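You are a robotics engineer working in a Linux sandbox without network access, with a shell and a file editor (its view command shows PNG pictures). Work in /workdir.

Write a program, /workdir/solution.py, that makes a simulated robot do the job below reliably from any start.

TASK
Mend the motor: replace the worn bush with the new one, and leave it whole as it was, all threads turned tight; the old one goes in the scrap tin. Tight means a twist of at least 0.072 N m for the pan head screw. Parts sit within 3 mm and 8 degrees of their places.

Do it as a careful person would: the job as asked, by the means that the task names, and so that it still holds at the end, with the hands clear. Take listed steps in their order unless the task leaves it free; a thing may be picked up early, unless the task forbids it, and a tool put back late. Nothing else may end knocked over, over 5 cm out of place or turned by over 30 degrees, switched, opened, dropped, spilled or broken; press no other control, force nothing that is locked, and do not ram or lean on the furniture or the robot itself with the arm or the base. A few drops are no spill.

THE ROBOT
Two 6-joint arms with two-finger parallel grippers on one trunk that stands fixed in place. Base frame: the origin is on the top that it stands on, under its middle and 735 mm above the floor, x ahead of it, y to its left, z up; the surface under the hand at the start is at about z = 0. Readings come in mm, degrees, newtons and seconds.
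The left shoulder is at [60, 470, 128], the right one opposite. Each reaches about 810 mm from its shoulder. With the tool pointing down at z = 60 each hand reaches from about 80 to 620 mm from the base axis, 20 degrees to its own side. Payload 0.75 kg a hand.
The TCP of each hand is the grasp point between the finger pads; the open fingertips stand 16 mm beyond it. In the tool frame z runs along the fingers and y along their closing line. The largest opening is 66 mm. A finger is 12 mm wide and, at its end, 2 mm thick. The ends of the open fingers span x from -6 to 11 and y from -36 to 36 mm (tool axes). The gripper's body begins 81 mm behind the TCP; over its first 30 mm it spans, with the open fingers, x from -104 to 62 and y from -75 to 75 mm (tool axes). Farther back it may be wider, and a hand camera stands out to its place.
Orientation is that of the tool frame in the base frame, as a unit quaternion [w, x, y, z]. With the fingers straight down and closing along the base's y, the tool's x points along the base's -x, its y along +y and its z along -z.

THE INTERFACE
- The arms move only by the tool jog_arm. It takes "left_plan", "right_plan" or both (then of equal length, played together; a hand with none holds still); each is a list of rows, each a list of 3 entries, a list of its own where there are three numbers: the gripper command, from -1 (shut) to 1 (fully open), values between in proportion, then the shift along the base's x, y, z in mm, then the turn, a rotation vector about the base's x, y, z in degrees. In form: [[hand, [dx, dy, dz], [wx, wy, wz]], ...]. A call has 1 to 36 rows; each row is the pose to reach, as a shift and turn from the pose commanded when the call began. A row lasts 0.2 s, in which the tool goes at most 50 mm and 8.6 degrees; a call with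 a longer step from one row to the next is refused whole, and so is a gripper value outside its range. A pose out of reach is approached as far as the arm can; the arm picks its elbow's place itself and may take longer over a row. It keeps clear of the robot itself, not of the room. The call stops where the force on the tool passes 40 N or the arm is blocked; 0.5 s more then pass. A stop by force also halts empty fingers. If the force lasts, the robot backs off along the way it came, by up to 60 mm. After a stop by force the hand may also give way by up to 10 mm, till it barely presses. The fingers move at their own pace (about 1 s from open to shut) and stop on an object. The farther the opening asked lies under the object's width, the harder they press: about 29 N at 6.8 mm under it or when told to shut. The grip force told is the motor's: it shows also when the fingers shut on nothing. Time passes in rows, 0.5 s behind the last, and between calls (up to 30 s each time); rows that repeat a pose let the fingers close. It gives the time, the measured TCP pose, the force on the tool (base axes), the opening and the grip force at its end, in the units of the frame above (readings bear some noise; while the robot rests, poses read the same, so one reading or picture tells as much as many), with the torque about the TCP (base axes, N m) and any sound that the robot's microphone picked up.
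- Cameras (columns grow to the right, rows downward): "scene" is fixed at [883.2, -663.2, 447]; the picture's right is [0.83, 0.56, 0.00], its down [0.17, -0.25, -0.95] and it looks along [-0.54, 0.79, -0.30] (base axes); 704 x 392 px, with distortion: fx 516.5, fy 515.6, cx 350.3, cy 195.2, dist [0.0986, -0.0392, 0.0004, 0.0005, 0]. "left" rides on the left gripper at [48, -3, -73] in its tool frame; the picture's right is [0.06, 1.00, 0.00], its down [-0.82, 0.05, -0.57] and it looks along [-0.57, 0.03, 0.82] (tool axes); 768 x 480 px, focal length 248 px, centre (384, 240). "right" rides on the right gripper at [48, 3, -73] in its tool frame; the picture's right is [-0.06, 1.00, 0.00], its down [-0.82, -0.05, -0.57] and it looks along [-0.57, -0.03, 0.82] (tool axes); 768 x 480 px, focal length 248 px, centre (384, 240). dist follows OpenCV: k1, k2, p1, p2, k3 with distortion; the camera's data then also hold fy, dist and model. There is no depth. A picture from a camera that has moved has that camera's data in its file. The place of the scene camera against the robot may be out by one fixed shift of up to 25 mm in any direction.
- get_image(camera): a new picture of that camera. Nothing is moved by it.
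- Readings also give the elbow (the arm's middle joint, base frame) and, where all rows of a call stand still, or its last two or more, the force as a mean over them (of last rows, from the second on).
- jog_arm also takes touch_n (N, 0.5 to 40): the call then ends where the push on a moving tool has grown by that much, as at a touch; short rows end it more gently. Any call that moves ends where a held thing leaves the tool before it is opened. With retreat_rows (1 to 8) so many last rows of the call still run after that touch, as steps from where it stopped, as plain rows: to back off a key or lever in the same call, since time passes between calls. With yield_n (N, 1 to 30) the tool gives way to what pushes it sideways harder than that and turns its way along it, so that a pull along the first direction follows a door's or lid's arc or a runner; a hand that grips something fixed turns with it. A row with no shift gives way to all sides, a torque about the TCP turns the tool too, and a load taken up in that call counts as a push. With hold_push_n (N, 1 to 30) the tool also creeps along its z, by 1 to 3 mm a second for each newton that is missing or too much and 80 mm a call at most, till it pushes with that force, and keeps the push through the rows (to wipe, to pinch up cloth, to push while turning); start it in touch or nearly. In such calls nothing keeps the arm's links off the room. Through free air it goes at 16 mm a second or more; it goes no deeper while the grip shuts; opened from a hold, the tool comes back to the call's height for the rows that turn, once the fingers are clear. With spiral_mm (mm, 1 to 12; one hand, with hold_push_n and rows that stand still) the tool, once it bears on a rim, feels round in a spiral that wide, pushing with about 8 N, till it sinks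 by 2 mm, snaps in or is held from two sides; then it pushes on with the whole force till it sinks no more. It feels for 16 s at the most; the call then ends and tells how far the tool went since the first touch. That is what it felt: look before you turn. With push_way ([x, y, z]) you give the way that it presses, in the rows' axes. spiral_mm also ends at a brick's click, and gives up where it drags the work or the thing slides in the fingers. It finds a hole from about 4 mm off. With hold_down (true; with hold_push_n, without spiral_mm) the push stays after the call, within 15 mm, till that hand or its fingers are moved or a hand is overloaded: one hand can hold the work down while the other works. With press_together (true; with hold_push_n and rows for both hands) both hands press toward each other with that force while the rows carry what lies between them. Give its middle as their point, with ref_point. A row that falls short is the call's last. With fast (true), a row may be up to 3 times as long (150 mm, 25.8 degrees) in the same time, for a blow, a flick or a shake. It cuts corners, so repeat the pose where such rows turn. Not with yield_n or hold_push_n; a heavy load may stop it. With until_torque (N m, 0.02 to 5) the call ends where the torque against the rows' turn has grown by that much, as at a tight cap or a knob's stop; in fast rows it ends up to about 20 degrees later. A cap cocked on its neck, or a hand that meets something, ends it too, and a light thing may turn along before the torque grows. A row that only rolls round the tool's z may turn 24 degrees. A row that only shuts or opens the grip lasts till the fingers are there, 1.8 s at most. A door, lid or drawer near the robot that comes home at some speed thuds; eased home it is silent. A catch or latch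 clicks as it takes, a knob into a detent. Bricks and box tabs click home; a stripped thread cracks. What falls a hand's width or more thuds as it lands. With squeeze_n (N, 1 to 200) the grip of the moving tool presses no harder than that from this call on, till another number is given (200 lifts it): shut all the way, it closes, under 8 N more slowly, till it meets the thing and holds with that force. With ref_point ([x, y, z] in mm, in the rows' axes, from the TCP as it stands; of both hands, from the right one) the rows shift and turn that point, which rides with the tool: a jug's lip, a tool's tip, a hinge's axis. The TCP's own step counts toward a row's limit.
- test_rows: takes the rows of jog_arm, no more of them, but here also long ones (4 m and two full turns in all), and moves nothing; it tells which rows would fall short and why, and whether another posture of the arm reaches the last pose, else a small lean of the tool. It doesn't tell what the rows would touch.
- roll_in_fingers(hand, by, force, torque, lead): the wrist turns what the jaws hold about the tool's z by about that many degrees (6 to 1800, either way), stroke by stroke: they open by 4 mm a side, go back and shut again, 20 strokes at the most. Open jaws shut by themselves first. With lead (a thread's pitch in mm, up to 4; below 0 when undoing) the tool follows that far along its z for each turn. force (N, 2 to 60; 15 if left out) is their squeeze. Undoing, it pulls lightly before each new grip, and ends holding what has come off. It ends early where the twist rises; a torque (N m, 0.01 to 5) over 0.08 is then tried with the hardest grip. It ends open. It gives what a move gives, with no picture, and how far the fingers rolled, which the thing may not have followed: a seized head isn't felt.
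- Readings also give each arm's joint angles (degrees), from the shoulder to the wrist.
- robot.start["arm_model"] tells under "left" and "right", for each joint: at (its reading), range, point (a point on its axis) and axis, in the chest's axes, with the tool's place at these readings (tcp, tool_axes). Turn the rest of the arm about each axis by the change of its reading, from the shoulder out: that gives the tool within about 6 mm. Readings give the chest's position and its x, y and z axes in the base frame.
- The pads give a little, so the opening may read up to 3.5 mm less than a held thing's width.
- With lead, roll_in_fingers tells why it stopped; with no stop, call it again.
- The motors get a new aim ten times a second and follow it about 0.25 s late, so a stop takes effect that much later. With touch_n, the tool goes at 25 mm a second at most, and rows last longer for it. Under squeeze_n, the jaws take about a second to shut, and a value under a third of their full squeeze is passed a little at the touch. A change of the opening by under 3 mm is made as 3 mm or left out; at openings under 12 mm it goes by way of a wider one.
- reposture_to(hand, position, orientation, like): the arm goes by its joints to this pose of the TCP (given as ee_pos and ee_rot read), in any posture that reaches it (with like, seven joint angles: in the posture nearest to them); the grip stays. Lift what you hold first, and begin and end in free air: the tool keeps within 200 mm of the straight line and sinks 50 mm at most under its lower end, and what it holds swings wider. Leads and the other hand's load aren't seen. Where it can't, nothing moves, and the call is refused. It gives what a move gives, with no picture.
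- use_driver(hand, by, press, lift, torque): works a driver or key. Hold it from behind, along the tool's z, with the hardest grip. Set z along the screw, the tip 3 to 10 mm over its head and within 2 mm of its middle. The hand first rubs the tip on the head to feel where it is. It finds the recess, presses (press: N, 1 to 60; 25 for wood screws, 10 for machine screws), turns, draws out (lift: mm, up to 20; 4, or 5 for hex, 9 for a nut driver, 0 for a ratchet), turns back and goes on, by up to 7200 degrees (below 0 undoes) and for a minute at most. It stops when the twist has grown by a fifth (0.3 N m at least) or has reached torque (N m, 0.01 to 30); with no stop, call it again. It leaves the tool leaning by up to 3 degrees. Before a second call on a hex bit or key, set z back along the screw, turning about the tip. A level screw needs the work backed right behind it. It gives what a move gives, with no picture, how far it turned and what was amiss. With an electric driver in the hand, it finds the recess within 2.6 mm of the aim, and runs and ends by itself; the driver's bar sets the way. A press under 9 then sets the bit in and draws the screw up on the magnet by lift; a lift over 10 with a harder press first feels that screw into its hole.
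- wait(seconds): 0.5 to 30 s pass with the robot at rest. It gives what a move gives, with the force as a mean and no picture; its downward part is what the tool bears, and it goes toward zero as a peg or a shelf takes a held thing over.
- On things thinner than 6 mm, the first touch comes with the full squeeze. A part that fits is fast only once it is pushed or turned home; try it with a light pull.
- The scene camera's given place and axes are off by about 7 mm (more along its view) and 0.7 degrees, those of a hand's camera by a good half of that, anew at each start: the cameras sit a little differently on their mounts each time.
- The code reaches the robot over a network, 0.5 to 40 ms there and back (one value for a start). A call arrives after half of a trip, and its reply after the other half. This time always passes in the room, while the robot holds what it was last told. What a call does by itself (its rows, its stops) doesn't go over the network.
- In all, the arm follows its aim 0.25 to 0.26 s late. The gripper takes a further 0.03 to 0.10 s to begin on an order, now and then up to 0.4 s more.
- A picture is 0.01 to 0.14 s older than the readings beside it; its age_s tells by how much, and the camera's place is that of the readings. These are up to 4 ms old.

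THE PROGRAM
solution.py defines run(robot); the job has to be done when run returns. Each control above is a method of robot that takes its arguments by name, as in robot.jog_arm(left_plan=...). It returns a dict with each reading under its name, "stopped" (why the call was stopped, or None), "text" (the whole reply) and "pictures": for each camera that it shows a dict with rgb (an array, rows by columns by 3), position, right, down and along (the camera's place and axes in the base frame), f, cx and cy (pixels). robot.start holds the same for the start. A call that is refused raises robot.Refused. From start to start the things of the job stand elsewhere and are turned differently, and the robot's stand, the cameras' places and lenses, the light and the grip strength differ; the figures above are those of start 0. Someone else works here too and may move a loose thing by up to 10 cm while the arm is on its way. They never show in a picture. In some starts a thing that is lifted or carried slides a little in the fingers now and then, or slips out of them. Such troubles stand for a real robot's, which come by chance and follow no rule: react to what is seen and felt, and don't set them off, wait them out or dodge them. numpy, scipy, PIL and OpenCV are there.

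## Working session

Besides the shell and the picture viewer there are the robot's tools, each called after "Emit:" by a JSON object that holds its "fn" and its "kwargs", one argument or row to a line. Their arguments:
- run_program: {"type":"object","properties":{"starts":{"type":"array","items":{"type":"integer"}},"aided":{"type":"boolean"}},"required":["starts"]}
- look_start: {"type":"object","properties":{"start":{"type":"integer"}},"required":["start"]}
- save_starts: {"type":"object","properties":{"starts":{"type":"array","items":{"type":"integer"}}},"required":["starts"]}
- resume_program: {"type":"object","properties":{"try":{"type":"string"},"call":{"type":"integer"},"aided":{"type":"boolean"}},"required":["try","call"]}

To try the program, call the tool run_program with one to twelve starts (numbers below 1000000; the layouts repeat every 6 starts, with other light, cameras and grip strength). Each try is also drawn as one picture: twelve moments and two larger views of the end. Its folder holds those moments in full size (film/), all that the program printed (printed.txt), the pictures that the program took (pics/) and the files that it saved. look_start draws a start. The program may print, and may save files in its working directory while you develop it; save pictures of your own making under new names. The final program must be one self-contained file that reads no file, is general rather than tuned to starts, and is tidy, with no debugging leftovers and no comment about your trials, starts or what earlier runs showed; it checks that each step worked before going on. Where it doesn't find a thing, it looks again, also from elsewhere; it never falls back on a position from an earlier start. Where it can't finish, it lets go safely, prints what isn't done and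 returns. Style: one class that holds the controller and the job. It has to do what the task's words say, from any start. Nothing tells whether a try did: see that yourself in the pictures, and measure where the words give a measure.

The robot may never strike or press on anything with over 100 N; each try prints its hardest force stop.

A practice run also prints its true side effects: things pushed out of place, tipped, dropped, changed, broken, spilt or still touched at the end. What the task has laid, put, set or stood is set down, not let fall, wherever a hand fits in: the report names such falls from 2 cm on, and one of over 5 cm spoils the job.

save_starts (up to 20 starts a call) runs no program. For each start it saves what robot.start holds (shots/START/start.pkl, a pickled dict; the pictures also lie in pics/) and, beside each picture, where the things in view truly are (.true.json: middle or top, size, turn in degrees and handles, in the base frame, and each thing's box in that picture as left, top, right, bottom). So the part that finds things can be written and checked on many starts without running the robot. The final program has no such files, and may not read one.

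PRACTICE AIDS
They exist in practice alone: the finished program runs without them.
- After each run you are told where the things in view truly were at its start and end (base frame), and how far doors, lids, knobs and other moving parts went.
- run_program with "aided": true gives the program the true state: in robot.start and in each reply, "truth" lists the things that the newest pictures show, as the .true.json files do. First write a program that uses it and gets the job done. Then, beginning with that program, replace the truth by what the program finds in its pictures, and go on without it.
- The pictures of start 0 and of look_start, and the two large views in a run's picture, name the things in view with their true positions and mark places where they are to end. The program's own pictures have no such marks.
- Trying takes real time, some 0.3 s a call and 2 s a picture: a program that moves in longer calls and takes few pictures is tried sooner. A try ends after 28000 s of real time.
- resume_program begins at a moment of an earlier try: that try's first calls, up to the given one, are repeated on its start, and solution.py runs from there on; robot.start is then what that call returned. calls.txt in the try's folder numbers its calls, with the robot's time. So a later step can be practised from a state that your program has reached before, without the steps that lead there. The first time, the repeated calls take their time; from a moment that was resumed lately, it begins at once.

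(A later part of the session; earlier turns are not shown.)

```bash
cd /workdir; for n in 129 130 131; do echo == $n; tail -45 runs/064_start$n/log.txt | cut -c1-210; done
```

```text
== 129
[839 1371s] view 65 right tip [437.75 -46.95 183.82] gap 35.0
[839 1371s] posts 3 [ 0.03  0.05 -0.02] [-0.01 -0.09 -0.02  0.04  0.03  0.06]
[841 1374s] settled 0 [-0.19  1.58  2.87  0.14 -0.18  0.11]
[845 1377s] settled 3 [-0.05 -0.73  0.65 -0.01  0.21  0.11]
[846 1380s] GRASP MISSED oil slinger 10.5
[853 1386s] view 66 right tip [438.58 -45.26 194.41] gap 65.5
[853 1386s] ring oil slinger [485.02  98.77  12.  ] 0.33 0.84 [ 0. -0.] -0.04 1.0
[853 1386s] fallen oil slinger 0.0
[857 1390s] view 67 right tip [390.73  12.61 195.76] gap 65.5
[857 1390s] ring oil slinger [529.88 -89.06  12.  ] 0.53 0.76 [-0.06 -0.16] -0.36 0.42
[857 1390s] ring oil slinger [527.55  -8.92  12.  ] 0.37 0.71 [-0.05 -0.16] -0.31 0.5
[857 1390s] ring oil slinger [ 324.15 -140.72   12.  ] 0.3 0.49 [ 0.22 -0.02] -0.55 0.29
[857 1390s] fallen oil slinger 0.0
[861 1394s] view 68 right tip [ 388.7  -104.7   191.66] gap 65.5
[861 1394s] ring oil slinger [444.66  41.2   12.  ] 0.3 0.69 [-0.06 -0.08] -0.24 0.58
[861 1394s] fallen oil slinger 0.0
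[865 1398s] view 69 right tip [488.79 -46.28 194.09] gap 65.5
[865 1398s] ring oil slinger [612.75 -91.68  12.  ] 0.31 0.62 [-0.03 -0.06] 0.08 0.92
[865 1398s] fallen oil slinger 0.0
[869 1402s] view 70 right tip [ 450.22 -164.5   192.05] gap 65.5
[869 1402s] fallen oil slinger 0.0
[869 1402s] Traceback (most recent call last):
  File "solution.py", line 1774, in guarded
    try: f()
         ~^^
  File "solution.py", line 1805, in <lambda>
    s=D2(robot,RESUME); s.guarded(lambda: go(s))
                                          ~~^^^
  File "solution.py", line 1801, in go
    name=NAMES[s.step]; _,f,*a=steps[s.step]; f(*a); s.step+=1; s.checkpoint(name)
                                              ~^^^^
  File "solution.py", line 1264, in put_on
    held, snaps = self.pick_up(hand, ring), self.snaps
                  ~~~~~~~~~~~~^^^^^^^^^^^^
  File "solution.py", line 1163, in pick_up
    ground, axis = self.locate(hand, ring)
                   ~~~~~~~~~~~^^^^^^^^^^^^
  File "solution.py", line 1098, in locate
    self.places[ring], axis = found or self.search_ring(hand, ring, self.beside_motor((-10, 200)) if near is None else near)
                                       ~~~~~~~~~~~~~~~~^^^^^^^^^^^^^^^^^^^^^^^^^^^^^^^^^^^^^^^^^^^^^^^^^^^^^^^^^^^^^^^^^^^^^
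  File "solution.py", line 1090, in search_ring
    raise Unfinished(f"the {ring.name} was not found where a hand has room to take it")
<run_path>.Unfinished: the oil slinger was not found where a hand has room to take it

[869 1402s] real 1785.39
== 130
[1224 1867s] settled 0 [ 0.3  -0.44 -1.41 -0.01 -0.19  0.02]
[1225 1869s] screw 225 [405.44 -77.7  115.  ] 0.0 3.4 [0.2  0.98 5.37]
[1226 1871s] miss risen 5.0 [-0.26  0.35  4.18] 5.1 0.0
[1227 1874s] miss risen 5.0 [-0.06  0.45  4.38] 6.3 0.2
[1233 1879s] view 100 right tip [406.82 -76.2  138.85] gap 19.2
[1233 1879s] cap moved [-0.07  0.2  -0.18] [0.1  0.11 0.45] 14
[1235 1880s] settled 0 [ 0.07  0.18  1.72  0.29 -0.28  0.01]
[1236 1882s] screw 225 [405.46 -77.6  115.  ] 0.0 3.2 [-0.19 -0.47  1.94]
[1237 1885s] miss risen 5.0 [-1.01 -0.91  1.89] 6.3 0.1
[1238 1887s] miss risen 5.0 [-0.89 -0.7   2.19] 4.8 0.1
[1244 1892s] view 101 right tip [405.59 -77.22 139.95] gap 18.9
[1244 1892s] cap moved [ 0.05  0.25 -0.23] [0.29 0.2  0.77] 14
[1247 1894s] settled 1 [-0.51 -0.82  1.74 -0.38  0.19  0.05]
[1248 1896s] screw 225 [405.66 -77.49 115.  ] 0.0 2.87 [-0.47 -0.46  2.13]
[1249 1898s] miss risen 5.0 [-1.41 -0.5   2.82] 5.7 0.1
[1250 1900s] miss risen 5.0 [-1.21 -0.39  4.53] 5.4 0.0
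[1256 1905s] view 102 right tip [405.71 -77.1  141.89] gap 18.6
[1256 1905s] cap moved [-0.   -0.09 -0.17] [0.05 0.02 0.61] 13
[1261 1910s] settled 3 [ 0.91  0.62 -0.03  0.37 -0.49  0.09]
[1262 1911s] screw 225 [405.58 -77.5  115.  ] 0.0 3.05 [-0.96 -0.64  3.87]
[1263 1914s] miss risen 5.0 [-0.43  0.48  6.14] 5.1 0.1
[1264 1917s] miss risen 5.0 [-0.36  0.22  8.08] 6.0 0.0
[1270 1922s] view 103 right tip [406.82 -75.81 144.36] gap 19.2
[1270 1922s] cap moved [ 0.14 -0.12  0.13] [-0.11  0.06  0.56] 14
[1270 1922s] Traceback (most recent call last):
  File "solution.py", line 1774, in guarded
    try: f()
         ~^^
  File "solution.py", line 1805, in <lambda>
    s=D2(robot,RESUME); s.guarded(lambda: go(s))
                                          ~~^^^
  File "solution.py", line 1801, in go
    name=NAMES[s.step]; _,f,*a=steps[s.step]; f(*a); s.step+=1; s.checkpoint(name)
                                              ~^^^^
  File "solution.py", line 968, in tighten_screw
    self.spin_screw(hand, angle, 1, THREAD_TURN, THREAD_LENGTH)
    ~~~~~~~~~~~~~~~^^^^^^^^^^^^^^^^^^^^^^^^^^^^^^^^^^^^^^^^^^^^
  File "solution.py", line 939, in spin_screw
    for stroke in self.strokes(hand, angle, way, risen, hard=False):
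                  ~~~~~~~~~~~~^^^^^^^^^^^^^^^^^^^^^^^^^^^^^^^^^^^^^
  File "solution.py", line 934, in strokes
    raise Unfinished("a screw's head could not be gripped")
<run_path>.Unfinished: a screw's head could not be gripped

[1270 1922s] real 2104.89
== 131
[554 1060s] brought [1.06 1.35 1.41]
[555 1062s] set down felt ring [-0.42  1.72  0.98] [-3.7, -0.5, 13.0]
[561 1068s] view 35 right tip [ 373.94 -324.39   75.75] gap 65.8
[561 1068s] ring felt ring [ 372.8  -326.89   12.  ] 0.68 0.98 [0.01 0.22] -0.61 1.0
[561 1068s] fallen felt ring 0.75 [ 372.88 -326.87   12.  ] [0. 0. 1.]
[561 1068s] CHECKPOINT off2 call 561
[561 1068s] TRUTH [('new bush', [480.0, 100.0, 22.0], 0), ('elt ring', [375.0, -327.0, 16.0], 0), (' slinger', [374.0, -200.0, 16.0], 0), ('retainer', [385.0, -265.0, 27.0], 0), ('orn bush', [429.0, -50.0, 90.0
[567 1075s] view 36 right tip [427.51 -48.02 179.76] gap 30.8
[567 1075s] posts 3 [ 0.24  0.23 -0.13] [ 0.08 -0.1  -0.06 -0.01 -0.02  0.11]
[569 1078s] settled 0 [ 1.65  0.52 -0.92  0.31 -0.13 -0.17]
[570 1079s] settled 0 [ 0.65 -0.59  0.88 -0.04 -0.29 -0.3 ]
[573 1081s] view 37 right tip [429.06 -45.79  91.72] gap 14.4
[573 1081s] took worn bush [ 6.12 -0.   26.34] [ 6.62 -0.18 26.18] 0.71 14.4 32.8
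[574 1085s] SLIPPED worn bush [428.99 -49.37 170.27] 7.6
[580 1090s] view 38 right tip [427.1  -48.52 182.88] gap 30.6
[583 1092s] view 39 right tip [418.   -58.97 181.93] gap 30.6
[586 1094s] view 40 right tip [407.89 -70.34 181.37] gap 30.6
[591 1097s] view 41 right tip [428.96 -46.13 206.51] gap 30.6
[595 1100s] view 42 right tip [398.79 -81.45 197.52] gap 30.6
[595 1100s] Traceback (most recent call last):
  File "solution.py", line 1774, in guarded
    try: f()
         ~^^
  File "solution.py", line 1805, in <lambda>
    s=D2(robot,RESUME); s.guarded(lambda: go(s))
                                          ~~^^^
  File "solution.py", line 1801, in go
    name=NAMES[s.step]; _,f,*a=steps[s.step]; f(*a); s.step+=1; s.checkpoint(name)
                                              ~^^^^
  File "solution.py", line 1205, in take_off
    self.lay_out(hand, ring, LAYOUT[ring])
    ~~~~~~~~~~~~^^^^^^^^^^^^^^^^^^^^^^^^^^
  File "solution.py", line 1196, in lay_out
    held = self.pick_up(hand, ring)
  File "solution.py", line 1159, in pick_up
    held = ring in self.places and self.is_at_shaft(ring) and self.take_from_shaft(hand, ring)
                                                              ~~~~~~~~~~~~~~~~~~~~^^^^^^^^^^^^
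  File "solution.py", line 1148, in take_from_shaft
    self.sight_shaft(hand)
    ~~~~~~~~~~~~~~~~^^^^^^
  File "solution.py", line 1219, in sight_shaft
    raise Unfinished("the open motor was not made out")
<run_path>.Unfinished: the open motor was not made out

[595 1100s] real 1527.47
```

```bash
cd /workdir && grep -c . runs/064_start*/log.txt; grep -E "SLIPPED|STUCK|AGAIN|GRASP MISSED|fallen|lying screw|REFUSED" runs/064_start*/log.txt | grep -v "fallen" | cut -c1-200
```

```text
runs/064_start120/log.txt:441
runs/064_start121/log.txt:458
runs/064_start122/log.txt:470
runs/064_start123/log.txt:477
runs/064_start124/log.txt:408
runs/064_start125/log.txt:496
runs/064_start126/log.txt:419
runs/064_start127/log.txt:434
runs/064_start128/log.txt:423
runs/064_start129/log.txt:340
runs/064_start130/log.txt:581
runs/064_start131/log.txt:179
runs/064_start121/log.txt:[494 967s] GRASP MISSED oil slinger 26.7
runs/064_start127/log.txt:[592 1100s] GRASP MISSED worn bush 0.0
runs/064_start129/log.txt:[811 1343s] SLIPPED oil slinger [439.54 -45.62 125.49] 13.0
runs/064_start129/log.txt:[822 1355s] GRASP MISSED oil slinger 10.2
runs/064_start129/log.txt:[833 1366s] GRASP MISSED oil slinger 10.0
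runs/064_start129/log.txt:[846 1380s] GRASP MISSED oil slinger 10.5
runs/064_start131/log.txt:[574 1085s] SLIPPED worn bush [428.99 -49.37 170.27] 7.6
```

```bash
cd /workdir && grep -n "CHECKPOINT" runs/064_start129/log.txt | tail -3; awk '/CHECKPOINT on2/{f=1} f' runs/064_start129/log.txt | head -42 | cut -c1-200; cat dev/an30.py
```

```text
221:[705 1216s] CHECKPOINT on0 call 705
242:[742 1260s] CHECKPOINT on1 call 742
266:[781 1304s] CHECKPOINT on2 call 781
[781 1304s] CHECKPOINT on2 call 781
[781 1304s] TRUTH [('new bush', [429.0, -50.0, 90.0], 0), (' slinger', [373.0, -199.0, 16.0], 0), ('retainer', [429.0, -50.0, 95.0], 0), ('orn bush', [391.0, 249.0, 26.0], 0), ('er motor', [414.0, -50
[786 1310s] view 60 right tip [ 383.55 -200.8    68.28] gap 65.8
[786 1310s] ring oil slinger [ 384.24 -197.78   12.  ] 0.66 0.98 [ 0.6 -0.1] -0.75 1.0
[786 1310s] fallen oil slinger 0.72 [ 384.14 -197.47   12.  ] [0. 0. 1.]
[789 1313s] settled 1 [-0.63  0.23 -0.54  0.16 -0.03  0.09]
[792 1316s] settled 2 [ 0.66  0.65  0.59  0.14 -0.36  0.27]
[795 1320s] view 61 right tip [ 385.7  -195.62   16.63] gap 17.5
[795 1320s] took oil slinger [ 3.8  -0.   19.64] [ 2.69 -0.09 20.  ] 0.89 17.5 4.5
[796 1322s] brought [-1.03 -1.71  4.25]
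[797 1325s] brought [-0.27 -0.44 -3.93]
[799 1326s] view 62 right tip [439.32 -47.07 176.48] gap 17.5
[799 1326s] posts 3 [-0.18  0.09 -0.03] [ 0.02 -0.1  -0.08  0.05  0.05  0.05]
[799 1326s] in hand oil slinger [ 0.41 -0.01 -0.  ] [-0.01 -0.1  -0.01] [-3.08 -0.67 -0.07] 0.98
[805 1331s] settled 5 [-0.14  0.43 -0.3   0.7  -0.51  0.09]
[806 1333s] pressing 0.8 [-0.15  0.55  2.74] [4.4, 4.8, 1.9] 17.5
[807 1335s] pressing 1.2 [ 1.67 -0.31  2.84] [4.7, 4.8, 2.1] 19.0
[808 1338s] pressing 1.6 [ 0.4  -0.28  0.1 ] [4.9, 4.3, 2.0] 19.0
[809 1340s] pressing 2.0 [ 0.01  0.3  -0.59] [5.1, 4.2, 0.0] 19.0
[810 1342s] STOP stopped in row 6 (right hand): the held thing left the tool; the commanded pose is now the measured one
[811 1343s] SLIPPED oil slinger [439.54 -45.62 125.49] 13.0
[817 1348s] view 63 right tip [436.99 -50.3  184.21] gap 35.0
[817 1348s] posts 3 [ 0.28 -0.34 -0.2 ] [-0.01 -0.08 -0.01  0.04  0.02  0.04]
[819 1350s] settled 0 [ 0.68 -0.1   0.52  0.06  0.01  0.09]
[821 1352s] settled 1 [-0.24  0.94  0.89  0.38 -0.16  0.02]
[822 1355s] GRASP MISSED oil slinger 10.2
[828 1360s] view 64 right tip [437.49 -48.67 184.48] gap 35.2
[828 1360s] posts 3 [-0.15  0.08  0.07] [-0.02 -0.08 -0.01  0.02  0.03  0.05]
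[830 1362s] settled 0 [-0.59 -0.93  3.36  0.17 -0.1   0.04]
[832 1364s] settled 1 [-0.53  0.64  0.74  0.14  0.08 -0.06]
[833 1366s] GRASP MISSED oil slinger 10.0
[839 1371s] view 65 right tip [437.75 -46.95 183.82] gap 35.0
[839 1371s] posts 3 [ 0.03  0.05 -0.02] [-0.01 -0.09 -0.02  0.04  0.03  0.06]
[841 1374s] settled 0 [-0.19  1.58  2.87  0.14 -0.18  0.11]
[845 1377s] settled 3 [-0.05 -0.73  0.65 -0.01  0.21  0.11]
[846 1380s] GRASP MISSED oil slinger 10.5
[853 1386s] view 66 right tip [438.58 -45.26 194.41] gap 65.5
[853 1386s] ring oil slinger [485.02  98.77  12.  ] 0.33 0.84 [ 0. -0.] -0.04 1.0
[853 1386s] fallen oil slinger 0.0
[857 1390s] view 67 right tip [390.73  12.61 195.76] gap 65.5
[857 1390s] ring oil slinger [529.88 -89.06  12.  ] 0.53 0.76 [-0.06 -0.16] -0.36 0.42
[857 1390s] ring oil slinger [527.55  -8.92  12.  ] 0.37 0.71 [-0.05 -0.16] -0.31 0.5
import sys,pickle,numpy as np
sys.path.insert(0,'dev')
import core
from core import *
np.set_printoptions(precision=2,suppress=True,linewidth=200)
def load(run,ck='cal'):
    rec,chain=pickle.load(open(f'runs/{run}/rec.pkl','rb'))
    m=MotorRepair.__new__(MotorRepair); m.chain=chain
    import re
    class U(pickle.Unpickler):
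        def find_class(s,mod,name):
            if mod=='<run_path>': return getattr(core,name)
            return super().find_class(mod,name)
    st=U(open(f'runs/{run}/ck_{ck}.pkl','rb')).load(); m.__dict__.update(st)
    return m,rec
def tip(m,hand,q,pt=TIP):
    p,R,_=m.forward(hand,q+m.errors[hand][:6]); return p+R@pt
if __name__=='__main__':
    m,rec=load(sys.argv[1],*sys.argv[4:5]); a,b=int(sys.argv[2]),int(sys.argv[3])
    for r in rec:
        if a<=r['n']<=b:
            h=r['hand']; print(r['n'],h[0],len(r['aims']),'tip',tip(m,h,r['q']),'aimtip',tip(m,h,r['aims'][-1]),'lead',r['aims'][-1]-r['q'],'F',r['F'],'gap',r['gap'],'' if r['ok'] else 'STOP')
```

```bash
cd /workdir && awk '/CHECKPOINT on3/{f=1} f' runs/064_start130/log.txt | grep -v -E "^\[[0-9]+ [0-9]+s\] (tap|settled|brought)" | head -70 | cut -c1-230
```

```text
[834 1422s] CHECKPOINT on3 call 834
[834 1422s] TRUTH [('new bush', [429.0, -49.0, 90.0], 0), ('elt ring', [429.0, -49.0, 104.0], 0), (' slinger', [429.0, -49.0, 114.0], 0), ('retainer', [429.0, -49.0, 95.0], 0), ('orn bush', [392.0, 251.0, 26.0], 0), ('er motor', [
[841 1433s] view 66 right tip [ 472.64 -316.42   98.34] gap 66.0
[841 1433s] hole 0.77 0.42
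[841 1433s] hole 0.48 0.44
[841 1433s] hole 0.59 0.27
[841 1433s] hole 0.78 0.52
[841 1433s] stray 0.01 [-9.75 35.73 -0.43] -153.58
[847 1440s] view 67 right tip [429.56 -53.25 176.75] gap 46.8
[847 1440s] posts 4 [-0.03  0.29 -0.25] [-0.08 -0.08  0.09  0.12  0.09 -0.1  -0.09  0.07]
[853 1447s] view 68 right tip [ 500.56 -319.07  117.22] gap 46.8
[863 1456s] view 69 right tip [ 497.06 -321.71   63.31] gap 29.1
[863 1456s] cap in hand [-0.36  0.28 -0.53] [-0.35 -0.38  0.22] 32
[871 1472s] view 70 left tip [481.63   0.28 158.76] gap 3.3
[873 1473s] view 71 right tip [426.23 -50.87 219.97] gap 29.1
[873 1473s] cap in hand [ 0.03 -0.01 -0.04] [-0.27  0.02  0.12] 25
[876 1477s] view 72 right tip [431.35 -53.43 154.18] gap 29.1
[876 1477s] cap in hand [-0.04  0.03 -0.  ] [ 0.11 -0.08  0.02] 27
[876 1477s] heads [[-0.5, 1.7], [0.6, 1.4], [-0.1, 1.4], [-0.6, -1.7]] [0.91 0.91 0.95 0.29]
[876 1477s] pattern [ 0.07  1.59 -0.7 ] [0.3  0.27 0.2  0.  ]
[890 1491s] UNSETTLED 14 [-0.04  0.26 -1.02  1.61 -1.73  0.21]
[892 1492s] view 73 left tip [481.55  -0.43 159.99] gap 3.3
[892 1492s] heights [3.   3.5  2.5  3.75] [18.74 15.82 17.23 17.34] 0.5
[892 1492s] TRUE ([([429.0, -51.0, 121.0], 3)], [(129.0, 3), (126.0, 3), (127.0, 3), (128.0, 3)])
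[904 1502s] view 74 left tip [481.5   -0.55 160.33] gap 3.3
[904 1502s] heights [5.   5.75 3.75 3.75] [6.45 1.77 4.16 4.06] 0.5
[904 1502s] TRUE ([([430.0, -50.0, 108.0], 2)], [(119.0, 34), (115.0, 0), (115.0, 6), (115.0, 0)])
[904 1502s] VERDICT [ 1.5  -0.98 -0.59 -0.69] [4.15 5.6  5.6  5.6 ]
[907 1509s] pressing 0.6 [1.75 0.36 3.69] [3.9, 3.8, 1.8] 29.1
[908 1511s] pressing 1.0 [ 1.65 -0.28  3.48] [1.1, 2.5, -2.7] 28.8
[909 1514s] working [1.75 0.11 3.89] [-0.2, 0.0, -1.5]
[910 1515s] working [1.92 0.35 3.69] [-5.2, -6.5, 7.2]
[911 1516s] working [2.   0.51 3.54] [-6.7, -6.9, 8.3]
[912 1516s] working [1.99 0.56 3.53] [-5.7, -5.9, 7.4]
[913 1517s] working [2.18 0.7  3.57] [-2.7, -4.0, 7.1]
[914 1518s] working [2.17 0.78 3.48] [-1.5, -2.8, 10.0]
[915 1519s] working [1.88 0.59 3.73] [5.9, 5.5, -0.6]
[916 1519s] working [1.89 0.68 3.62] [-1.2, -3.2, 4.6]
[917 1520s] working [1.76 0.48 3.46] [-3.2, -2.6, 5.0]
[918 1521s] working [1.82 0.44 3.45] [-7.1, -6.7, 7.7]
[919 1522s] working [2.11 0.73 3.5 ] [-2.9, -3.2, 7.0]
[920 1522s] working [2.03 0.79 3.48] [-3.3, -5.3, 7.5]
[921 1523s] working [2.06 0.84 3.48] [-3.6, -3.9, 6.4]
[922 1524s] working [2.01 0.63 3.74] [4.5, 5.9, 1.6]
[923 1524s] working [1.88 0.54 3.81] [4.8, 5.1, 1.2]
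[924 1525s] working [1.86 0.61 3.66] [-3.7, -4.9, 6.6]
[925 1526s] working [1.93 0.57 3.57] [-6.5, -6.4, 8.2]
[926 1527s] working [2.26 0.77 3.63] [-7.1, -6.2, 5.7]
[927 1528s] working [2.56 1.26 3.58] [-4.4, -3.4, 7.7]
[928 1528s] working [2.68 1.47 3.71] [-4.3, -4.2, 8.8]
[929 1529s] working [2.67 1.55 3.64] [-3.0, -3.0, 12.5]
[930 1530s] working [1.91 0.94 3.88] [7.1, 6.8, 0.0]
[931 1530s] working [1.92 1.04 3.5 ] [1.0, 0.1, 5.3]
[932 1531s] working [1.88 0.73 3.36] [-3.6, -0.9, 6.5]
[939 1537s] view 75 right tip [435.02 -52.76 189.53] gap 46.8
[939 1537s] cap moved [ 2.03 -0.6   3.86] [-1.08  1.37  2.43] 40
[949 1547s] view 76 right tip [426.85 -53.84 125.22] gap 28.8
[949 1547s] cap in hand [1.62 0.1  4.21] [-1.27  1.49  3.25] 28
[950 1548s] pressing 0.6 [2.56 0.39 3.75] [5.8, 4.4, 1.8] 28.8
[951 1550s] pressing 1.0 [ 2.07 -0.22  3.62] [4.9, 2.0, -0.3] 28.8
[952 1553s] working [ 2.21 -0.48  4.41] [2.5, 2.2, -0.1]
[953 1554s] working [2.44 0.27 4.1 ] [-4.6, -6.1, 7.6]
[954 1555s] working [2.18 0.43 3.94] [-5.3, -7.5, 7.8]
[955 1555s] working [2.22 0.64 3.87] [-2.5, -6.3, 7.9]
[956 1556s] working [2.36 0.77 3.98] [-0.1, -2.2, 10.8]
[957 1557s] working [2.32 0.91 3.78] [-0.2, -1.1, 12.1]
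[958 1558s] working [2.16 0.82 3.81] [0.3, 0.2, 10.9]
[959 1558s] working [2.1  0.52 3.89] [0.3, 0.1, 6.4]
[960 1559s] working [2.06 0.55 3.86] [-0.4, -0.9, 6.8]
[961 1560s] working [2.18 0.59 3.75] [-5.1, -5.3, 5.8]
```

```bash
cd /workdir && awk '/CHECKPOINT on3/{f=1} f' runs/064_start130/log.txt | grep -v -E "^\[[0-9]+ [0-9]+s\] (tap|settled|brought|working)" | sed -n 38,75p | cut -c1-230; grep -E "tap" runs/064_start130/log.txt | cut -c1-150; grep -E "settle|UNSET" runs/064_start130/log.txt | grep -E "^\[(87|88|89)" | cut -c1-150
```

```text
[975 1571s] cap moved [ 0.87  0.58 -0.22] [-0.07 -0.32  1.02] 42
[975 1571s] CHECKPOINT capon call 975
[975 1571s] TRUTH [(' end cap', [430.0, -49.0, 104.0], 0), ('ad screw', [404.0, -24.0, 115.0], 0), ('ad screw', [400.0, -76.0, 118.0], 63), ('ad screw', [455.0, -74.0, 115.0], 0), ('ad screw', [455.0, -23.0, 115.0], 0), ('er motor
[979 1579s] view 78 right tip [404.   -74.63 176.28] gap 18.6
[979 1579s] cap moved [-0.05 -0.24 -0.28] [-0.01  0.22  1.02] 27
[982 1582s] screw 225 [405.62 -77.57 115.  ] 0.0 2.63 [0.59 1.94 2.79]
[983 1585s] miss risen 5.0 [-1.66 -0.99  0.61] 5.4 0.0
[984 1587s] miss risen 5.0 [-0.88  0.2   0.7 ] 4.8 0.0
[990 1592s] view 79 right tip [403.55 -78.53 135.8 ] gap 18.9
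[990 1592s] cap moved [ 0.08 -0.39 -0.51] [-0.11 -0.02  0.06] 13
[993 1595s] screw 225 [405.27 -77.54 115.  ] 0.0 3.62 [0.9  0.45 4.41]
[994 1598s] miss risen 5.0 [-1.31 -0.04  3.81] 5.7 0.1
[995 1600s] miss risen 5.0 [-1.84 -0.6   4.32] 5.4 0.0
[1001 1605s] view 80 right tip [403.19 -79.62 137.01] gap 19.5
[1001 1605s] cap moved [ 0.25 -0.04 -0.26] [-0.05 -0.    0.15] 14
[1004 1608s] screw 225 [405.56 -77.62 115.  ] 0.0 3.5 [-0.18  0.75  2.98]
[1005 1611s] miss risen 5.0 [-1.02 -0.3   4.03] 4.8 0.1
[1006 1613s] miss risen 5.0 [-1.16 -0.32  4.17] 5.7 0.0
[1012 1618s] view 81 right tip [401.4  -80.93 139.82] gap 18.9
[1012 1618s] cap moved [-0.13 -0.11 -0.23] [0.06 0.15 0.23] 15
[1015 1622s] screw 225 [405.46 -77.77 115.  ] 0.0 3.41 [-0.35  0.55  2.18]
[1016 1624s] miss risen 5.0 [-1.5  -0.81  6.64] 5.7 0.0
[1017 1627s] miss risen 5.0 [-1.96 -1.6   6.14] 5.4 0.0
[1023 1632s] view 82 right tip [403.39 -79.64 140.05] gap 19.2
[1023 1632s] cap moved [ 0.02  0.03 -0.17] [ 0.13 -0.06  0.22] 15
[1026 1635s] screw 225 [405.48 -77.73 115.  ] 0.0 3.43 [-0.34  0.46  2.16]
[1027 1638s] miss risen 5.0 [-1.62 -1.47  3.06] 4.8 0.0
[1028 1640s] miss risen 5.0 [-2.16 -0.42  2.51] 5.4 0.0
[1034 1645s] view 83 right tip [402.58 -79.84 137.81] gap 19.5
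[1034 1645s] cap moved [0.12 0.23 0.03] [-0.02  0.05  0.44] 15
[1037 1648s] screw 225 [405.69 -77.6  115.  ] 0.0 3.2 [-0.26  0.44  6.72]
[1038 1651s] miss risen 5.0 [-1.17  0.18  4.89] 4.8 0.1
[1039 1654s] miss risen 5.0 [-1.19 -0.12  6.6 ] 5.4 0.1
[1045 1659s] view 84 right tip [404.02 -78.55 140.07] gap 19.5
[1045 1659s] cap moved [-0.19 -0.05 -0.14] [-0.    0.1   0.43] 15
[1048 1662s] screw 225 [405.5  -77.64 115.  ] 0.0 3.22 [0.28 0.34 0.73]
[1049 1665s] miss risen 5.0 [-1.32 -0.15  2.02] 4.8 0.0
[1050 1667s] miss risen 5.0 [-1.68 -0.55  2.41] 6.0 0.1
[892 1492s] tap 0.5 [ 0.08 -0.21  6.65] -0.24 2.93
[893 1493s] tap 1.0 [0.32 0.11 6.65] -0.26 3.07
[894 1494s] tap 0.5 [0.98 0.29 3.42] -0.39 3.83
[895 1495s] tap 0.0 [1.38 1.59 0.45] -0.24 3.71
[896 1496s] tap -0.5 [ 0.67  0.69 -3.13] -0.19 4.08
[897 1497s] tap -0.5 [ 0.44  0.46 -4.45] -0.15 4.18
[898 1498s] tap 0.0 [ 0.06 -0.08 -3.94] -0.15 4.12
[899 1499s] tap 0.5 [-0.67 -1.3  -3.88] -0.23 4.52
[900 1500s] tap 1.0 [-0.96 -1.52 -2.31] -0.25 4.6
[901 1501s] tap 1.5 [-0.35 -0.34 -1.26] -0.24 4.28
[902 1502s] tap 1.0 [ 0.28  0.44 -6.68] -0.2 4.76
[890 1491s] UNSETTLED 14 [-0.04  0.26 -1.02  1.61 -1.73  0.21]
```

```bash
cd /workdir && for n in 120 121 122 123 124 125 126 127 128 130; do echo == $n; grep -E "VERDICT|TRUE|heights|UNSETTLED 14" runs/064_start$n/log.txt | cut -c1-170; done
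```

```text
== 120
[809 1391s] heights [3.   3.   2.5  3.25] [15.03 14.37 14.86 14.54] -0.25
[809 1391s] TRUE ([([429.0, -50.0, 118.0], 1)], [(125.0, 1), (124.0, 1), (125.0, 1), (125.0, 1)])
[823 1404s] heights [2.25 3.25 2.   2.5 ] [5.52 3.91 4.81 4.62] 0.0
[823 1404s] TRUE ([([429.0, -49.0, 108.0], 1)], [(116.0, 1), (115.0, 0), (115.0, 0), (115.0, 0)])
[823 1404s] VERDICT [-0.75 -0.84 -1.19 -0.88] [5.08 5.6  5.6  5.6 ]
== 121
[834 1379s] heights [10.75  6.5   9.25  7.25] [17.52 16.84 17.43 16.93] 2.5
[834 1379s] TRUE ([([431.0, -51.0, 121.0], 1)], [(128.0, 1), (127.0, 1), (127.0, 1), (127.0, 1)])
[846 1389s] heights [7. 6. 6. 7.] [8.02 5.91 7.15 6.79] 2.25
[846 1389s] TRUE ([([429.0, -52.0, 111.0], 2)], [(119.0, 3), (116.0, 2), (117.0, 2), (117.0, 1)])
[846 1389s] VERDICT [ 0.5 -0.5 -0.5  0.5] [2.58 4.69 3.45 3.81]
== 122
[869 1495s] heights [4.   4.5  3.75 4.5 ] [18.01 16.67 17.23 17.45] 1.0
[869 1495s] TRUE ([([429.0, -49.0, 121.0], 1)], [(128.0, 1), (127.0, 1), (128.0, 1), (128.0, 1)])
[886 1511s] heights [3.5 9.  7.5 4. ] [7.16 4.73 5.9  5.98] 1.25
[886 1511s] TRUE ([([429.0, -49.0, 110.0], 2)], [(118.0, 2), (120.0, 15), (117.0, 0), (116.0, 2)])
[886 1511s] VERDICT [-1.    4.23  3.   -0.5 ] [3.44 5.6  4.7  4.62]
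[894 1518s] heights [3.5  4.   3.5  4.25] [14.96 14.09 14.71 14.35] 0.75
[894 1518s] TRUE ([([430.0, -49.0, 118.0], 1)], [(125.0, 1), (124.0, 1), (125.0, 1), (125.0, 1)])
[907 1530s] heights [4.  3.5 3.5 4. ] [7.96 6.18 7.23 6.91] 0.5
[907 1530s] TRUE ([([430.0, -49.0, 111.0], 2)], [(119.0, 2), (116.0, 0), (117.0, 2), (117.0, 2)])
[907 1530s] VERDICT [ 0.  -0.5 -0.5  0. ] [2.64 4.42 3.37 3.69]
== 123
[879 1442s] heights [5.75 2.75 4.75 3.75] [16.88 16.31 16.89 16.3 ] 0.75
[879 1442s] TRUE ([([431.0, -50.0, 120.0], 1)], [(127.0, 1), (126.0, 1), (127.0, 1), (126.0, 1)])
[890 1451s] heights [3.   2.75 2.75 3.25] [7.02 4.71 6.21 5.52] 0.5
[890 1451s] TRUE ([([431.0, -50.0, 110.0], 2)], [(117.0, 3), (115.0, 0), (117.0, 6), (116.0, 2)])
[890 1451s] VERDICT [ 0.25 -0.29  0.    0.5 ] [3.58 5.6  4.39 5.08]
== 124
[824 1380s] heights [4.25 4.5  4.25 4.25] [16.28 16.16 16.27 16.18] 1.5
[824 1380s] TRUE ([([429.0, -50.0, 120.0], 0)], [(127.0, 0), (126.0, 0), (127.0, 0), (126.0, 0)])
[834 1389s] heights [3.5 5.  4.  4.5] [4.94 3.26 4.3  3.91] 1.5
[834 1389s] TRUE ([([429.0, -49.0, 108.0], 1)], [(115.0, 0), (115.0, 0), (115.0, 0), (115.0, 0)])
[834 1389s] VERDICT [-0.81 -0.99 -0.95 -0.84] [5.6 5.6 5.6 5.6]
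== 125
[840 1430s] heights [4.   4.   3.75 4.25] [16.88 16.47 17.03 16.32] -0.25
[840 1430s] TRUE ([([430.0, -49.0, 120.0], 1)], [(127.0, 1), (127.0, 1), (127.0, 1), (127.0, 1)])
[850 1439s] heights [4.5  8.   7.75 4.5 ] [7.27 5.79 6.79 6.27] -0.25
[850 1439s] TRUE ([([432.0, -49.0, 111.0], 2)], [(118.0, 4), (120.0, 35), (121.0, 13), (117.0, 2)])
[850 1439s] VERDICT [0.5  4.   3.75 0.5 ] [3.33 4.81 3.81 4.33]
[857 1445s] heights [3.75 3.75 3.5  4.25] [16.64 15.77 16.4  16.02] -0.25
[857 1445s] TRUE ([([430.0, -49.0, 120.0], 1)], [(127.0, 1), (126.0, 1), (127.0, 1), (126.0, 1)])
[865 1451s] heights [3.75 3.75 6.25 4.25] [8.39 6.3  7.54 7.14] -0.25
[865 1451s] TRUE ([([430.0, -49.0, 111.0], 2)], [(119.0, 2), (117.0, 2), (121.0, 16), (118.0, 2)])
[865 1451s] VERDICT [0.  0.  2.5 0.5] [2.21 4.3  3.06 3.46]
[872 1457s] heights [3.75 3.75 3.5  4.25] [16.83 16.04 16.69 16.19] -0.25
[872 1457s] TRUE ([([432.0, -49.0, 120.0], 1)], [(127.0, 1), (126.0, 1), (127.0, 1), (127.0, 1)])
[883 1467s] heights [4.25 4.   3.5  5.  ] [8.58 6.19 7.63 7.14] -0.25
[883 1467s] TRUE ([([431.0, -49.0, 111.0], 3)], [(120.0, 3), (116.0, 1), (118.0, 3), (118.0, 3)])
[883 1467s] VERDICT [ 0.5   0.25 -0.25  1.25] [2.02 4.41 2.97 3.46]
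== 126
[808 1351s] heights [6.75 3.25 6.5  3.75] [17.54 17.15 17.5  17.2 ] -0.5
[808 1351s] TRUE ([([429.0, -51.0, 121.0], 1)], [(128.0, 1), (127.0, 1), (127.0, 1), (127.0, 1)])
[826 1367s] heights [2.25 4.   2.5  4.25] [6.56 4.2  5.51 5.25] -0.25
[826 1367s] TRUE ([([428.0, -51.0, 109.0], 1)], [(116.0, 1), (115.0, 0), (115.0, 0), (116.0, 6)])
[826 1367s] VERDICT [-1.   -0.05 -0.75  1.  ] [4.04 5.6  5.09 5.35]
== 127
[830 1389s] heights [5.   4.5  4.5  5.25] [16.97 16.28 16.89 16.35] 0.5
[830 1389s] TRUE ([([429.0, -50.0, 120.0], 1)], [(127.0, 1), (126.0, 1), (127.0, 1), (127.0, 1)])
[841 1398s] heights [4.25 6.25 4.5  5.  ] [5.53 3.11 4.65 3.98] 0.5
[841 1398s] TRUE ([([429.0, -50.0, 108.0], 1)], [(115.0, 0), (115.0, 0), (115.0, 0), (115.0, 0)])
[841 1398s] VERDICT [-0.25 -0.14 -0.35 -0.52] [5.07 5.6  5.6  5.6 ]
== 128
[847 1464s] heights [4.25 4.75 4.   5.  ] [17.55 17.22 17.42 17.35] 1.0
[847 1464s] TRUE ([([427.0, -50.0, 121.0], 0)], [(128.0, 0), (127.0, 0), (127.0, 0), (128.0, 0)])
[856 1472s] heights [4.75 4.75 4.   5.  ] [8.02 6.84 7.55 7.31] 0.75
[856 1472s] TRUE ([([428.0, -48.0, 111.0], 1)], [(118.0, 3), (117.0, 1), (118.0, 1), (118.0, 1)])
[856 1472s] VERDICT [ 0.    0.   -0.75  0.25] [2.58 3.76 3.05 3.29]
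== 130
[890 1491s] UNSETTLED 14 [-0.04  0.26 -1.02  1.61 -1.73  0.21]
[892 1492s] heights [3.   3.5  2.5  3.75] [18.74 15.82 17.23 17.34] 0.5
[892 1492s] TRUE ([([429.0, -51.0, 121.0], 3)], [(129.0, 3), (126.0, 3), (127.0, 3), (128.0, 3)])
[904 1502s] heights [5.   5.75 3.75 3.75] [6.45 1.77 4.16 4.06] 0.5
[904 1502s] TRUE ([([430.0, -50.0, 108.0], 2)], [(119.0, 34), (115.0, 0), (115.0, 6), (115.0, 0)])
[904 1502s] VERDICT [ 1.5  -0.98 -0.59 -0.69] [4.15 5.6  5.6  5.6 ]
```

```bash
cd /workdir && python3 dev/an30.py 064_start131 568 580 off2; sed -n 570,580p runs/064_start131/calls.txt | cut -c1-260; python3 dev/an30.py 064_start129 804 813 on2
```

```text
568 r 1 tip [427.48 -48.   179.52] aimtip [426.39 -47.13 188.39] lead [ 0.1  -0.85 -0.06  0.1  -0.16  0.06] F [1.4, 0.6, 1.2] gap 30.8 
569 r 7 tip [428.16 -46.72 106.83] aimtip [429.39 -44.62 111.45] lead [-0.02 -0.41  0.04  0.2  -0.68 -0.41] F [0.1, 0.9, 2.0] gap 30.8 
570 r 4 tip [429.16 -45.61  92.54] aimtip [432.06 -46.03  98.6 ] lead [-0.27 -0.64  0.14  0.07 -0.53  0.02] F [-0.8, 0.1, 1.6] gap 30.8 
571 r 1 tip [429.06 -45.79  91.72] aimtip [432.06 -46.03  98.6 ] lead [-0.26 -0.72  0.13  0.06 -0.55  0.02] F [-0.6, -1.1, 3.6] gap 14.4 
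575 r 1 tip [433.75 -47.82 179.42] aimtip [434.24 -45.53 200.74] lead [ 0.17 -1.5  -0.99 -0.15 -0.2   0.06] F [-0.8, -1.0, -1.1] gap 14.6 
576 r 2 tip [434.03 -47.79 200.28] aimtip [434.62 -45.1  212.23] lead [ 0.17 -0.17 -1.73 -0.08  0.52  0.12] F [-3.3, -5.1, -1.7] gap 14.6 
577 r 1 tip [434.07 -48.08 200.29] aimtip [434.62 -45.1  212.23] lead [ 0.18 -0.25 -1.56 -0.06  0.31  0.09] F [3.0, 2.2, 1.6] gap 30.6 
578 r 1 tip [427.44 -48.21 183.27] aimtip [425.58 -47.79 203.69] lead [ 0.23 -2.15  0.21 -0.16 -0.62  0.32] F [4.8, 4.2, 0.7] gap 30.6 
570 1078.9 s jog_arm
571 1079.8 s jog_arm
572 1080.8 s wait
573 1080.8 s get_image
574 1084.8 s jog_arm
575 1085.7 s jog_arm
576 1086.6 s jog_arm
577 1088.8 s jog_arm
578 1089.5 s jog_arm
579 1090.5 s wait
580 1090.5 s get_image
804 r 2 tip [439.9  -46.11 169.69] aimtip [441.72 -45.98 187.22] lead [-0.13 -1.27 -0.77  0.02 -0.02 -0.06] F [-1.4, -1.7, -1.7] gap 17.5 
805 r 2 tip [439.43 -47.3  169.91] aimtip [441.49 -46.24 187.43] lead [-0.1  -1.19 -0.87  0.05 -0.14 -0.03] F [0.4, 1.2, -0.9] gap 17.5 
806 r 5 tip [439.07 -46.42 164.38] aimtip [439.46 -47.38 183.49] lead [-0.12 -1.81 -0.15  0.07 -0.14 -0.42] F [4.4, 4.8, 1.9] gap 17.5 
807 r 10 tip [440.89 -47.27 164.48] aimtip [442.76 -50.31 182.48] lead [-0.27 -2.04  0.46 -0.21 -0.6  -0.11] F [4.7, 4.8, 2.1] gap 19.0 
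808 r 10 tip [439.6  -47.21 161.74] aimtip [438.12 -46.13 182.48] lead [ 0.12 -1.9  -0.27  0.17 -0.11  0.16] F [4.9, 4.3, 2.0] gap 19.0 
809 r 10 tip [439.25 -46.66 161.05] aimtip [437.4  -45.49 182.49] lead [ 0.23 -2.01 -0.21 -0.04 -0.14  0.17] F [5.1, 4.2, 0.0] gap 19.0 
812 r 1 tip [439.65 -45.49 125.49] aimtip [440.71 -43.98 141.67] lead [ 0.02 -1.29 -0.52  0.01  0.02  0.03] F [1.9, 2.6, 0.3] gap 20.0 
813 r 3 tip [439.99 -46.22 156.25] aimtip [440.43 -44.29 183.18] lead [ 0.04 -2.09 -0.94  0.15 -0.04  0.04] F [0.1, 0.6, -1.5] gap 20.0 
```

```bash
cd /workdir && cat dev/view.py; cat dev/an34.py | head -30; grep -h "heads" runs/064_start*/log.txt | cut -c1-150; python3 dev/an30.py 064_start130 872 903 on3 | cut -c1-200
```

```text
import pickle,sys,numpy as np,cv2,glob
def load(run):
    d=glob.glob(f'/workdir/runs/{int(run):03d}_*')[0] if str(run).isdigit() else run
    return pickle.load(open(d+'/log.pkl','rb'))
def pics(run,name=None): return [e for e in load(run) if e['tag']=='pic' and (name is None or e['name']==name)]
def sheet(ims,cols,out='/tmp/a.png',crop=None,s=1,labels=None):
    L=[]
    for i,im in enumerate(ims):
        if crop: im=im[crop[1]:crop[3],crop[0]:crop[2]]
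        if s!=1: im=cv2.resize(im,None,fx=s,fy=s,interpolation=cv2.INTER_CUBIC if s>1 else cv2.INTER_AREA)
        im=np.ascontiguousarray(im)
        cv2.putText(im,str(labels[i] if labels else i),(4,14),0,0.45,(0,255,0),1)
        L.append(im)
    h=max(i.shape[0] for i in L); w=max(i.shape[1] for i in L)
    W=np.zeros((h*((len(L)+cols-1)//cols),w*min(cols,len(L)),3),np.uint8)
    for i,im in enumerate(L): W[(i//cols)*h:(i//cols)*h+im.shape[0],(i%cols)*w:(i%cols)*w+im.shape[1]]=im
    cv2.imwrite(out,W[:,:,::-1])
def views(run=None):
    d=sorted(glob.glob('/workdir/runs/*'))[-1] if run is None else sorted(glob.glob(f'/workdir/runs/{run}*'))[0]
    return pickle.load(open(d+'/views.pkl','rb'))
import sys,time; sys.path.insert(0,'dev')
from view import *
from core import *
import an30,core
np.set_printoptions(precision=2,suppress=True,linewidth=200)
def setup(run,ck):
    V=[dict(v,rgb=v['rgb'].astype(np.float32)) for v in pickle.load(open(f'runs/{run}/views.pkl','rb'))]; m,_=an30.load(run,ck)
    names={q.name:q for q in (SLINGER,FELT,RETAINER,WORN_BUSH,NEW_BUSH,BOSS,SCREW_HEAD)}
    m.places={names[k]:v for k,v in m.places.items()}
    if getattr(m,'parked_cap',None) is not None and BOSS not in m.places: m.places[BOSS]=np.r_[m.parked_cap[:2],12]
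    if not hasattr(m,'wood'):
        m.wood={}
        for h in HANDS:
            c=[u for u in V if u['hand']==h and (u['tcp'][2]<150)][0]
            m.wood[h]=np.median(hue(tones(c,np.r_[c['tcp'][:2],12]+level_grid(15,3))),(0,1))
    m.log=lambda *a: None if str(a[0]).startswith('  ') else print('   ',*[round(float(x),2) if isinstance(x,(float,np.floating)) else x for x in a])
    return m,V
if __name__=='__main__':
    m,V=setup('059_start113','off0')
    for k in range(33,39):
        v=V[k]; t=time.time(); print(k,m.find_ring(v,RETAINER,*((np.array([375.,-270,12]),25) if k in(33,35) else (np.r_[v['tcp'][:2],12],150))),round(time.time()-t,1))
    m,V=setup('057_start105','way'); print(m.wood,m.places)
    v=V[31]; f=m.find_cap(v,53,m.places[BOSS]); print(m.survey_cap(v,*f[:2]))
    v=V[34]; t=time.time(); print(m.find_screw(v,np.r_[v['tcp'][:2],12],130),time.time()-t)
[805 1387s] heads [[0.4, 0.3], [1.4, 0.2], [1.4, 0.3], [1.1, -1.1]] [0.85 0.89 0.76 0.51]
[827 1372s] heads [[-0.6, 1.5], [0.8, 1.0], [0.2, 1.0], [0.0, -3.5]] [0.84 0.85 1.   0.27]
[864 1490s] heads [[-0.4, 0.0], [1.2, 1.1], [0.2, -0.2], [-1.1, -1.5]] [0.82 0.87 0.85 0.22]
[889 1513s] heads [[-1.0, -0.4], [-1.4, 0.0], [-1.2, -0.4], [-0.6, -1.7]] [0.82 0.87 0.8  0.25]
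[876 1439s] heads [[-0.3, 1.5], [0.8, 1.1], [-0.3, 1.1], [-0.2, -1.2]] [0.87 0.89 0.91 0.25]
[819 1376s] heads [[0.2, 0.1], [-0.3, 1.2], [0.4, 0.9], [1.6, 0.0]] [0.82 0.91 0.96 0.35]
[833 1423s] heads [[-1.1, -1.0], [1.0, 0.0], [0.7, -0.1], [1.1, -0.6]] [0.84 0.87 0.78 0.29]
[853 1441s] heads [[-1.3, 0.2], [1.3, 0.3], [1.6, -0.1], [-0.1, -1.4]] [0.89 0.87 0.91 0.31]
[868 1453s] heads [[-0.7, -0.2], [-0.6, -1.0], [-0.9, 0.3], [-0.3, -1.3]] [0.87 0.93 0.82 0.29]
[805 1348s] heads [[-0.2, 1.2], [1.5, 0.6], [0.6, 0.9], [-0.0, -1.5]] [0.89 0.85 0.8  0.27]
[826 1385s] heads [[1.0, 0.1], [1.8, 0.4], [1.5, -0.1], [-0.4, -1.5]] [0.91 0.91 0.87 0.27]
[838 1455s] heads [[1.1, -0.2], [1.6, -0.2], [2.0, -0.0], [-0.4, -0.3]] [0.89 0.87 0.78 0.  ]
[876 1477s] heads [[-0.5, 1.7], [0.6, 1.4], [-0.1, 1.4], [-0.6, -1.7]] [0.91 0.91 0.95 0.29]
874 r 10 tip [431.21 -53.28 154.2 ] aimtip [432.61 -55.38 173.77] lead [-0.24 -2.35  0.68 -0.06 -0.89  0.71] F [3.2, 4.8, 0.0] gap 29.1 
877 r 2 tip [429.3  -54.83 149.78] aimtip [430.29 -53.09 160.89] lead [ 0.12 -1.35  0.53 -0.27 -1.22  0.46] F [-3.3, -3.4, -2.8] gap 29.1 
878 r 2 tip [428.21 -54.71 142.12] aimtip [429.75 -52.67 160.45] lead [ 0.06 -1.52 -0.51 -0.15 -0.36  0.16] F [1.1, 1.9, -0.4] gap 29.1 
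879 r 2 tip [427.04 -54.56 141.57] aimtip [429.41 -52.61 160.18] lead [ 0.02 -1.41 -0.76 -0.22 -0.23  0.29] F [0.7, -0.1, -2.4] gap 29.1 
880 r 2 tip [429.5  -56.03 144.34] aimtip [429.43 -52.53 160.46] lead [ 0.23 -1.24 -0.62  0.   -0.24  0.18] F [-1.3, -1.6, -1.0] gap 29.1 
881 r 2 tip [428.24 -54.24 144.68] aimtip [428.88 -52.08 159.99] lead [ 0.12 -1.39 -0.21 -0.1  -0.51  0.19] F [-2.5, -3.1, -2.8] gap 29.1 
882 r 2 tip [428.02 -53.72 144.35] aimtip [429.26 -51.77 160.12] lead [ 0.08 -1.22 -0.6  -0.14 -0.17  0.37] F [1.0, 1.0, -1.0] gap 29.1 
883 r 2 tip [426.8  -55.53 141.52] aimtip [428.95 -51.86 159.67] lead [ 0.09 -1.26 -0.91 -0.07 -0.38  0.2 ] F [-0.1, -1.6, -1.2] gap 29.1 
884 r 2 tip [427.7  -53.09 144.89] aimtip [428.96 -51.55 159.86] lead [ 0.06 -1.35 -0.22 -0.19 -0.49  0.24] F [-2.7, -2.0, -1.2] gap 29.1 
885 r 2 tip [428.03 -53.39 142.43] aimtip [429.31 -51.37 160.14] lead [ 0.09 -1.54 -0.37 -0.17 -0.45  0.24] F [-1.7, -2.1, -1.6] gap 29.1 
886 r 2 tip [427.81 -53.42 142.63] aimtip [429.28 -51.73 160.25] lead [ 0.07 -1.49 -0.45 -0.21 -0.34  0.24] F [0.3, 0.1, -1.0] gap 29.1 
887 r 2 tip [427.53 -53.76 143.74] aimtip [429.26 -51.99 160.2 ] lead [ 0.08 -1.49 -0.22 -0.31 -0.62  0.23] F [-1.8, -2.0, -1.8] gap 29.1 
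888 r 2 tip [428.58 -54.43 142.09] aimtip [429.29 -52.32 159.95] lead [ 0.09 -1.82  0.1  -0.04 -0.86  0.25] F [-1.1, -0.4, -2.4] gap 29.1 
889 r 2 tip [428.1  -54.32 143.06] aimtip [429.16 -52.14 160.92] lead [ 0.1  -1.59 -0.32 -0.13 -0.51  0.25] F [1.8, 2.1, -0.2] gap 29.1 
890 r 2 tip [428.1  -54.32 143.15] aimtip [429.1  -52.42 161.46] lead [ 0.09 -1.55 -0.5  -0.12 -0.27  0.25] F [2.2, 1.6, -0.1] gap 29.1 
893 r 2 tip [428.4  -53.92 143.29] aimtip [429.12 -52.28 160.1 ] lead [ 0.08 -1.62 -0.1  -0.1  -0.56  0.16] F [-0.3, -0.7, -1.5] gap 29.1 
894 r 2 tip [429.23 -53.52 140.09] aimtip [429.09 -52.22 157.91] lead [ 0.11 -2.2   0.75 -0.08 -1.19  0.05] F [-2.1, -2.1, -2.7] gap 29.1 
895 r 2 tip [429.63 -52.29 137.11] aimtip [428.97 -52.03 150.09] lead [ 0.11 -1.61  0.52 -0.12 -0.55 -0.04] F [1.8, 3.0, 0.2] gap 29.1 
896 r 2 tip [428.98 -53.07 133.54] aimtip [429.01 -51.97 148.2 ] lead [ 0.09 -1.43 -0.09 -0.05 -0.23 -0.05] F [3.1, 3.4, 0.6] gap 29.1 
897 r 2 tip [428.77 -53.27 132.23] aimtip [429.02 -51.97 148.  ] lead [ 0.08 -1.41 -0.33 -0.05 -0.07 -0.03] F [3.3, 3.3, 1.2] gap 29.1 
898 r 2 tip [428.38 -53.82 132.74] aimtip [429.02 -51.97 147.96] lead [ 0.09 -1.19 -0.62 -0.05  0.05 -0.03] F [-0.4, 0.5, -0.4] gap 29.1 
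899 r 2 tip [427.73 -54.93 132.8 ] aimtip [428.97 -52.03 150.1 ] lead [ 0.1  -1.4  -0.58 -0.02 -0.33 -0.05] F [-1.6, -0.6, -1.3] gap 29.1 
900 r 2 tip [427.46 -55.13 134.38] aimtip [428.96 -52.03 150.19] lead [ 0.09 -1.38 -0.31 -0.04 -0.69 -0.03] F [-2.2, -3.2, -2.4] gap 29.1 
901 r 2 tip [428.03 -54.07 135.42] aimtip [428.96 -52.04 150.47] lead [ 0.1  -1.46 -0.06 -0.13 -0.62 -0.02] F [-2.3, -4.2, -2.5] gap 29.1 
902 r 2 tip [428.73 -53.13 130.01] aimtip [428.97 -52.03 150.01] lead [ 0.06 -2.1   0.14 -0.04 -0.52 -0.02] F [1.8, 1.5, 0.7] gap 29.1 
```

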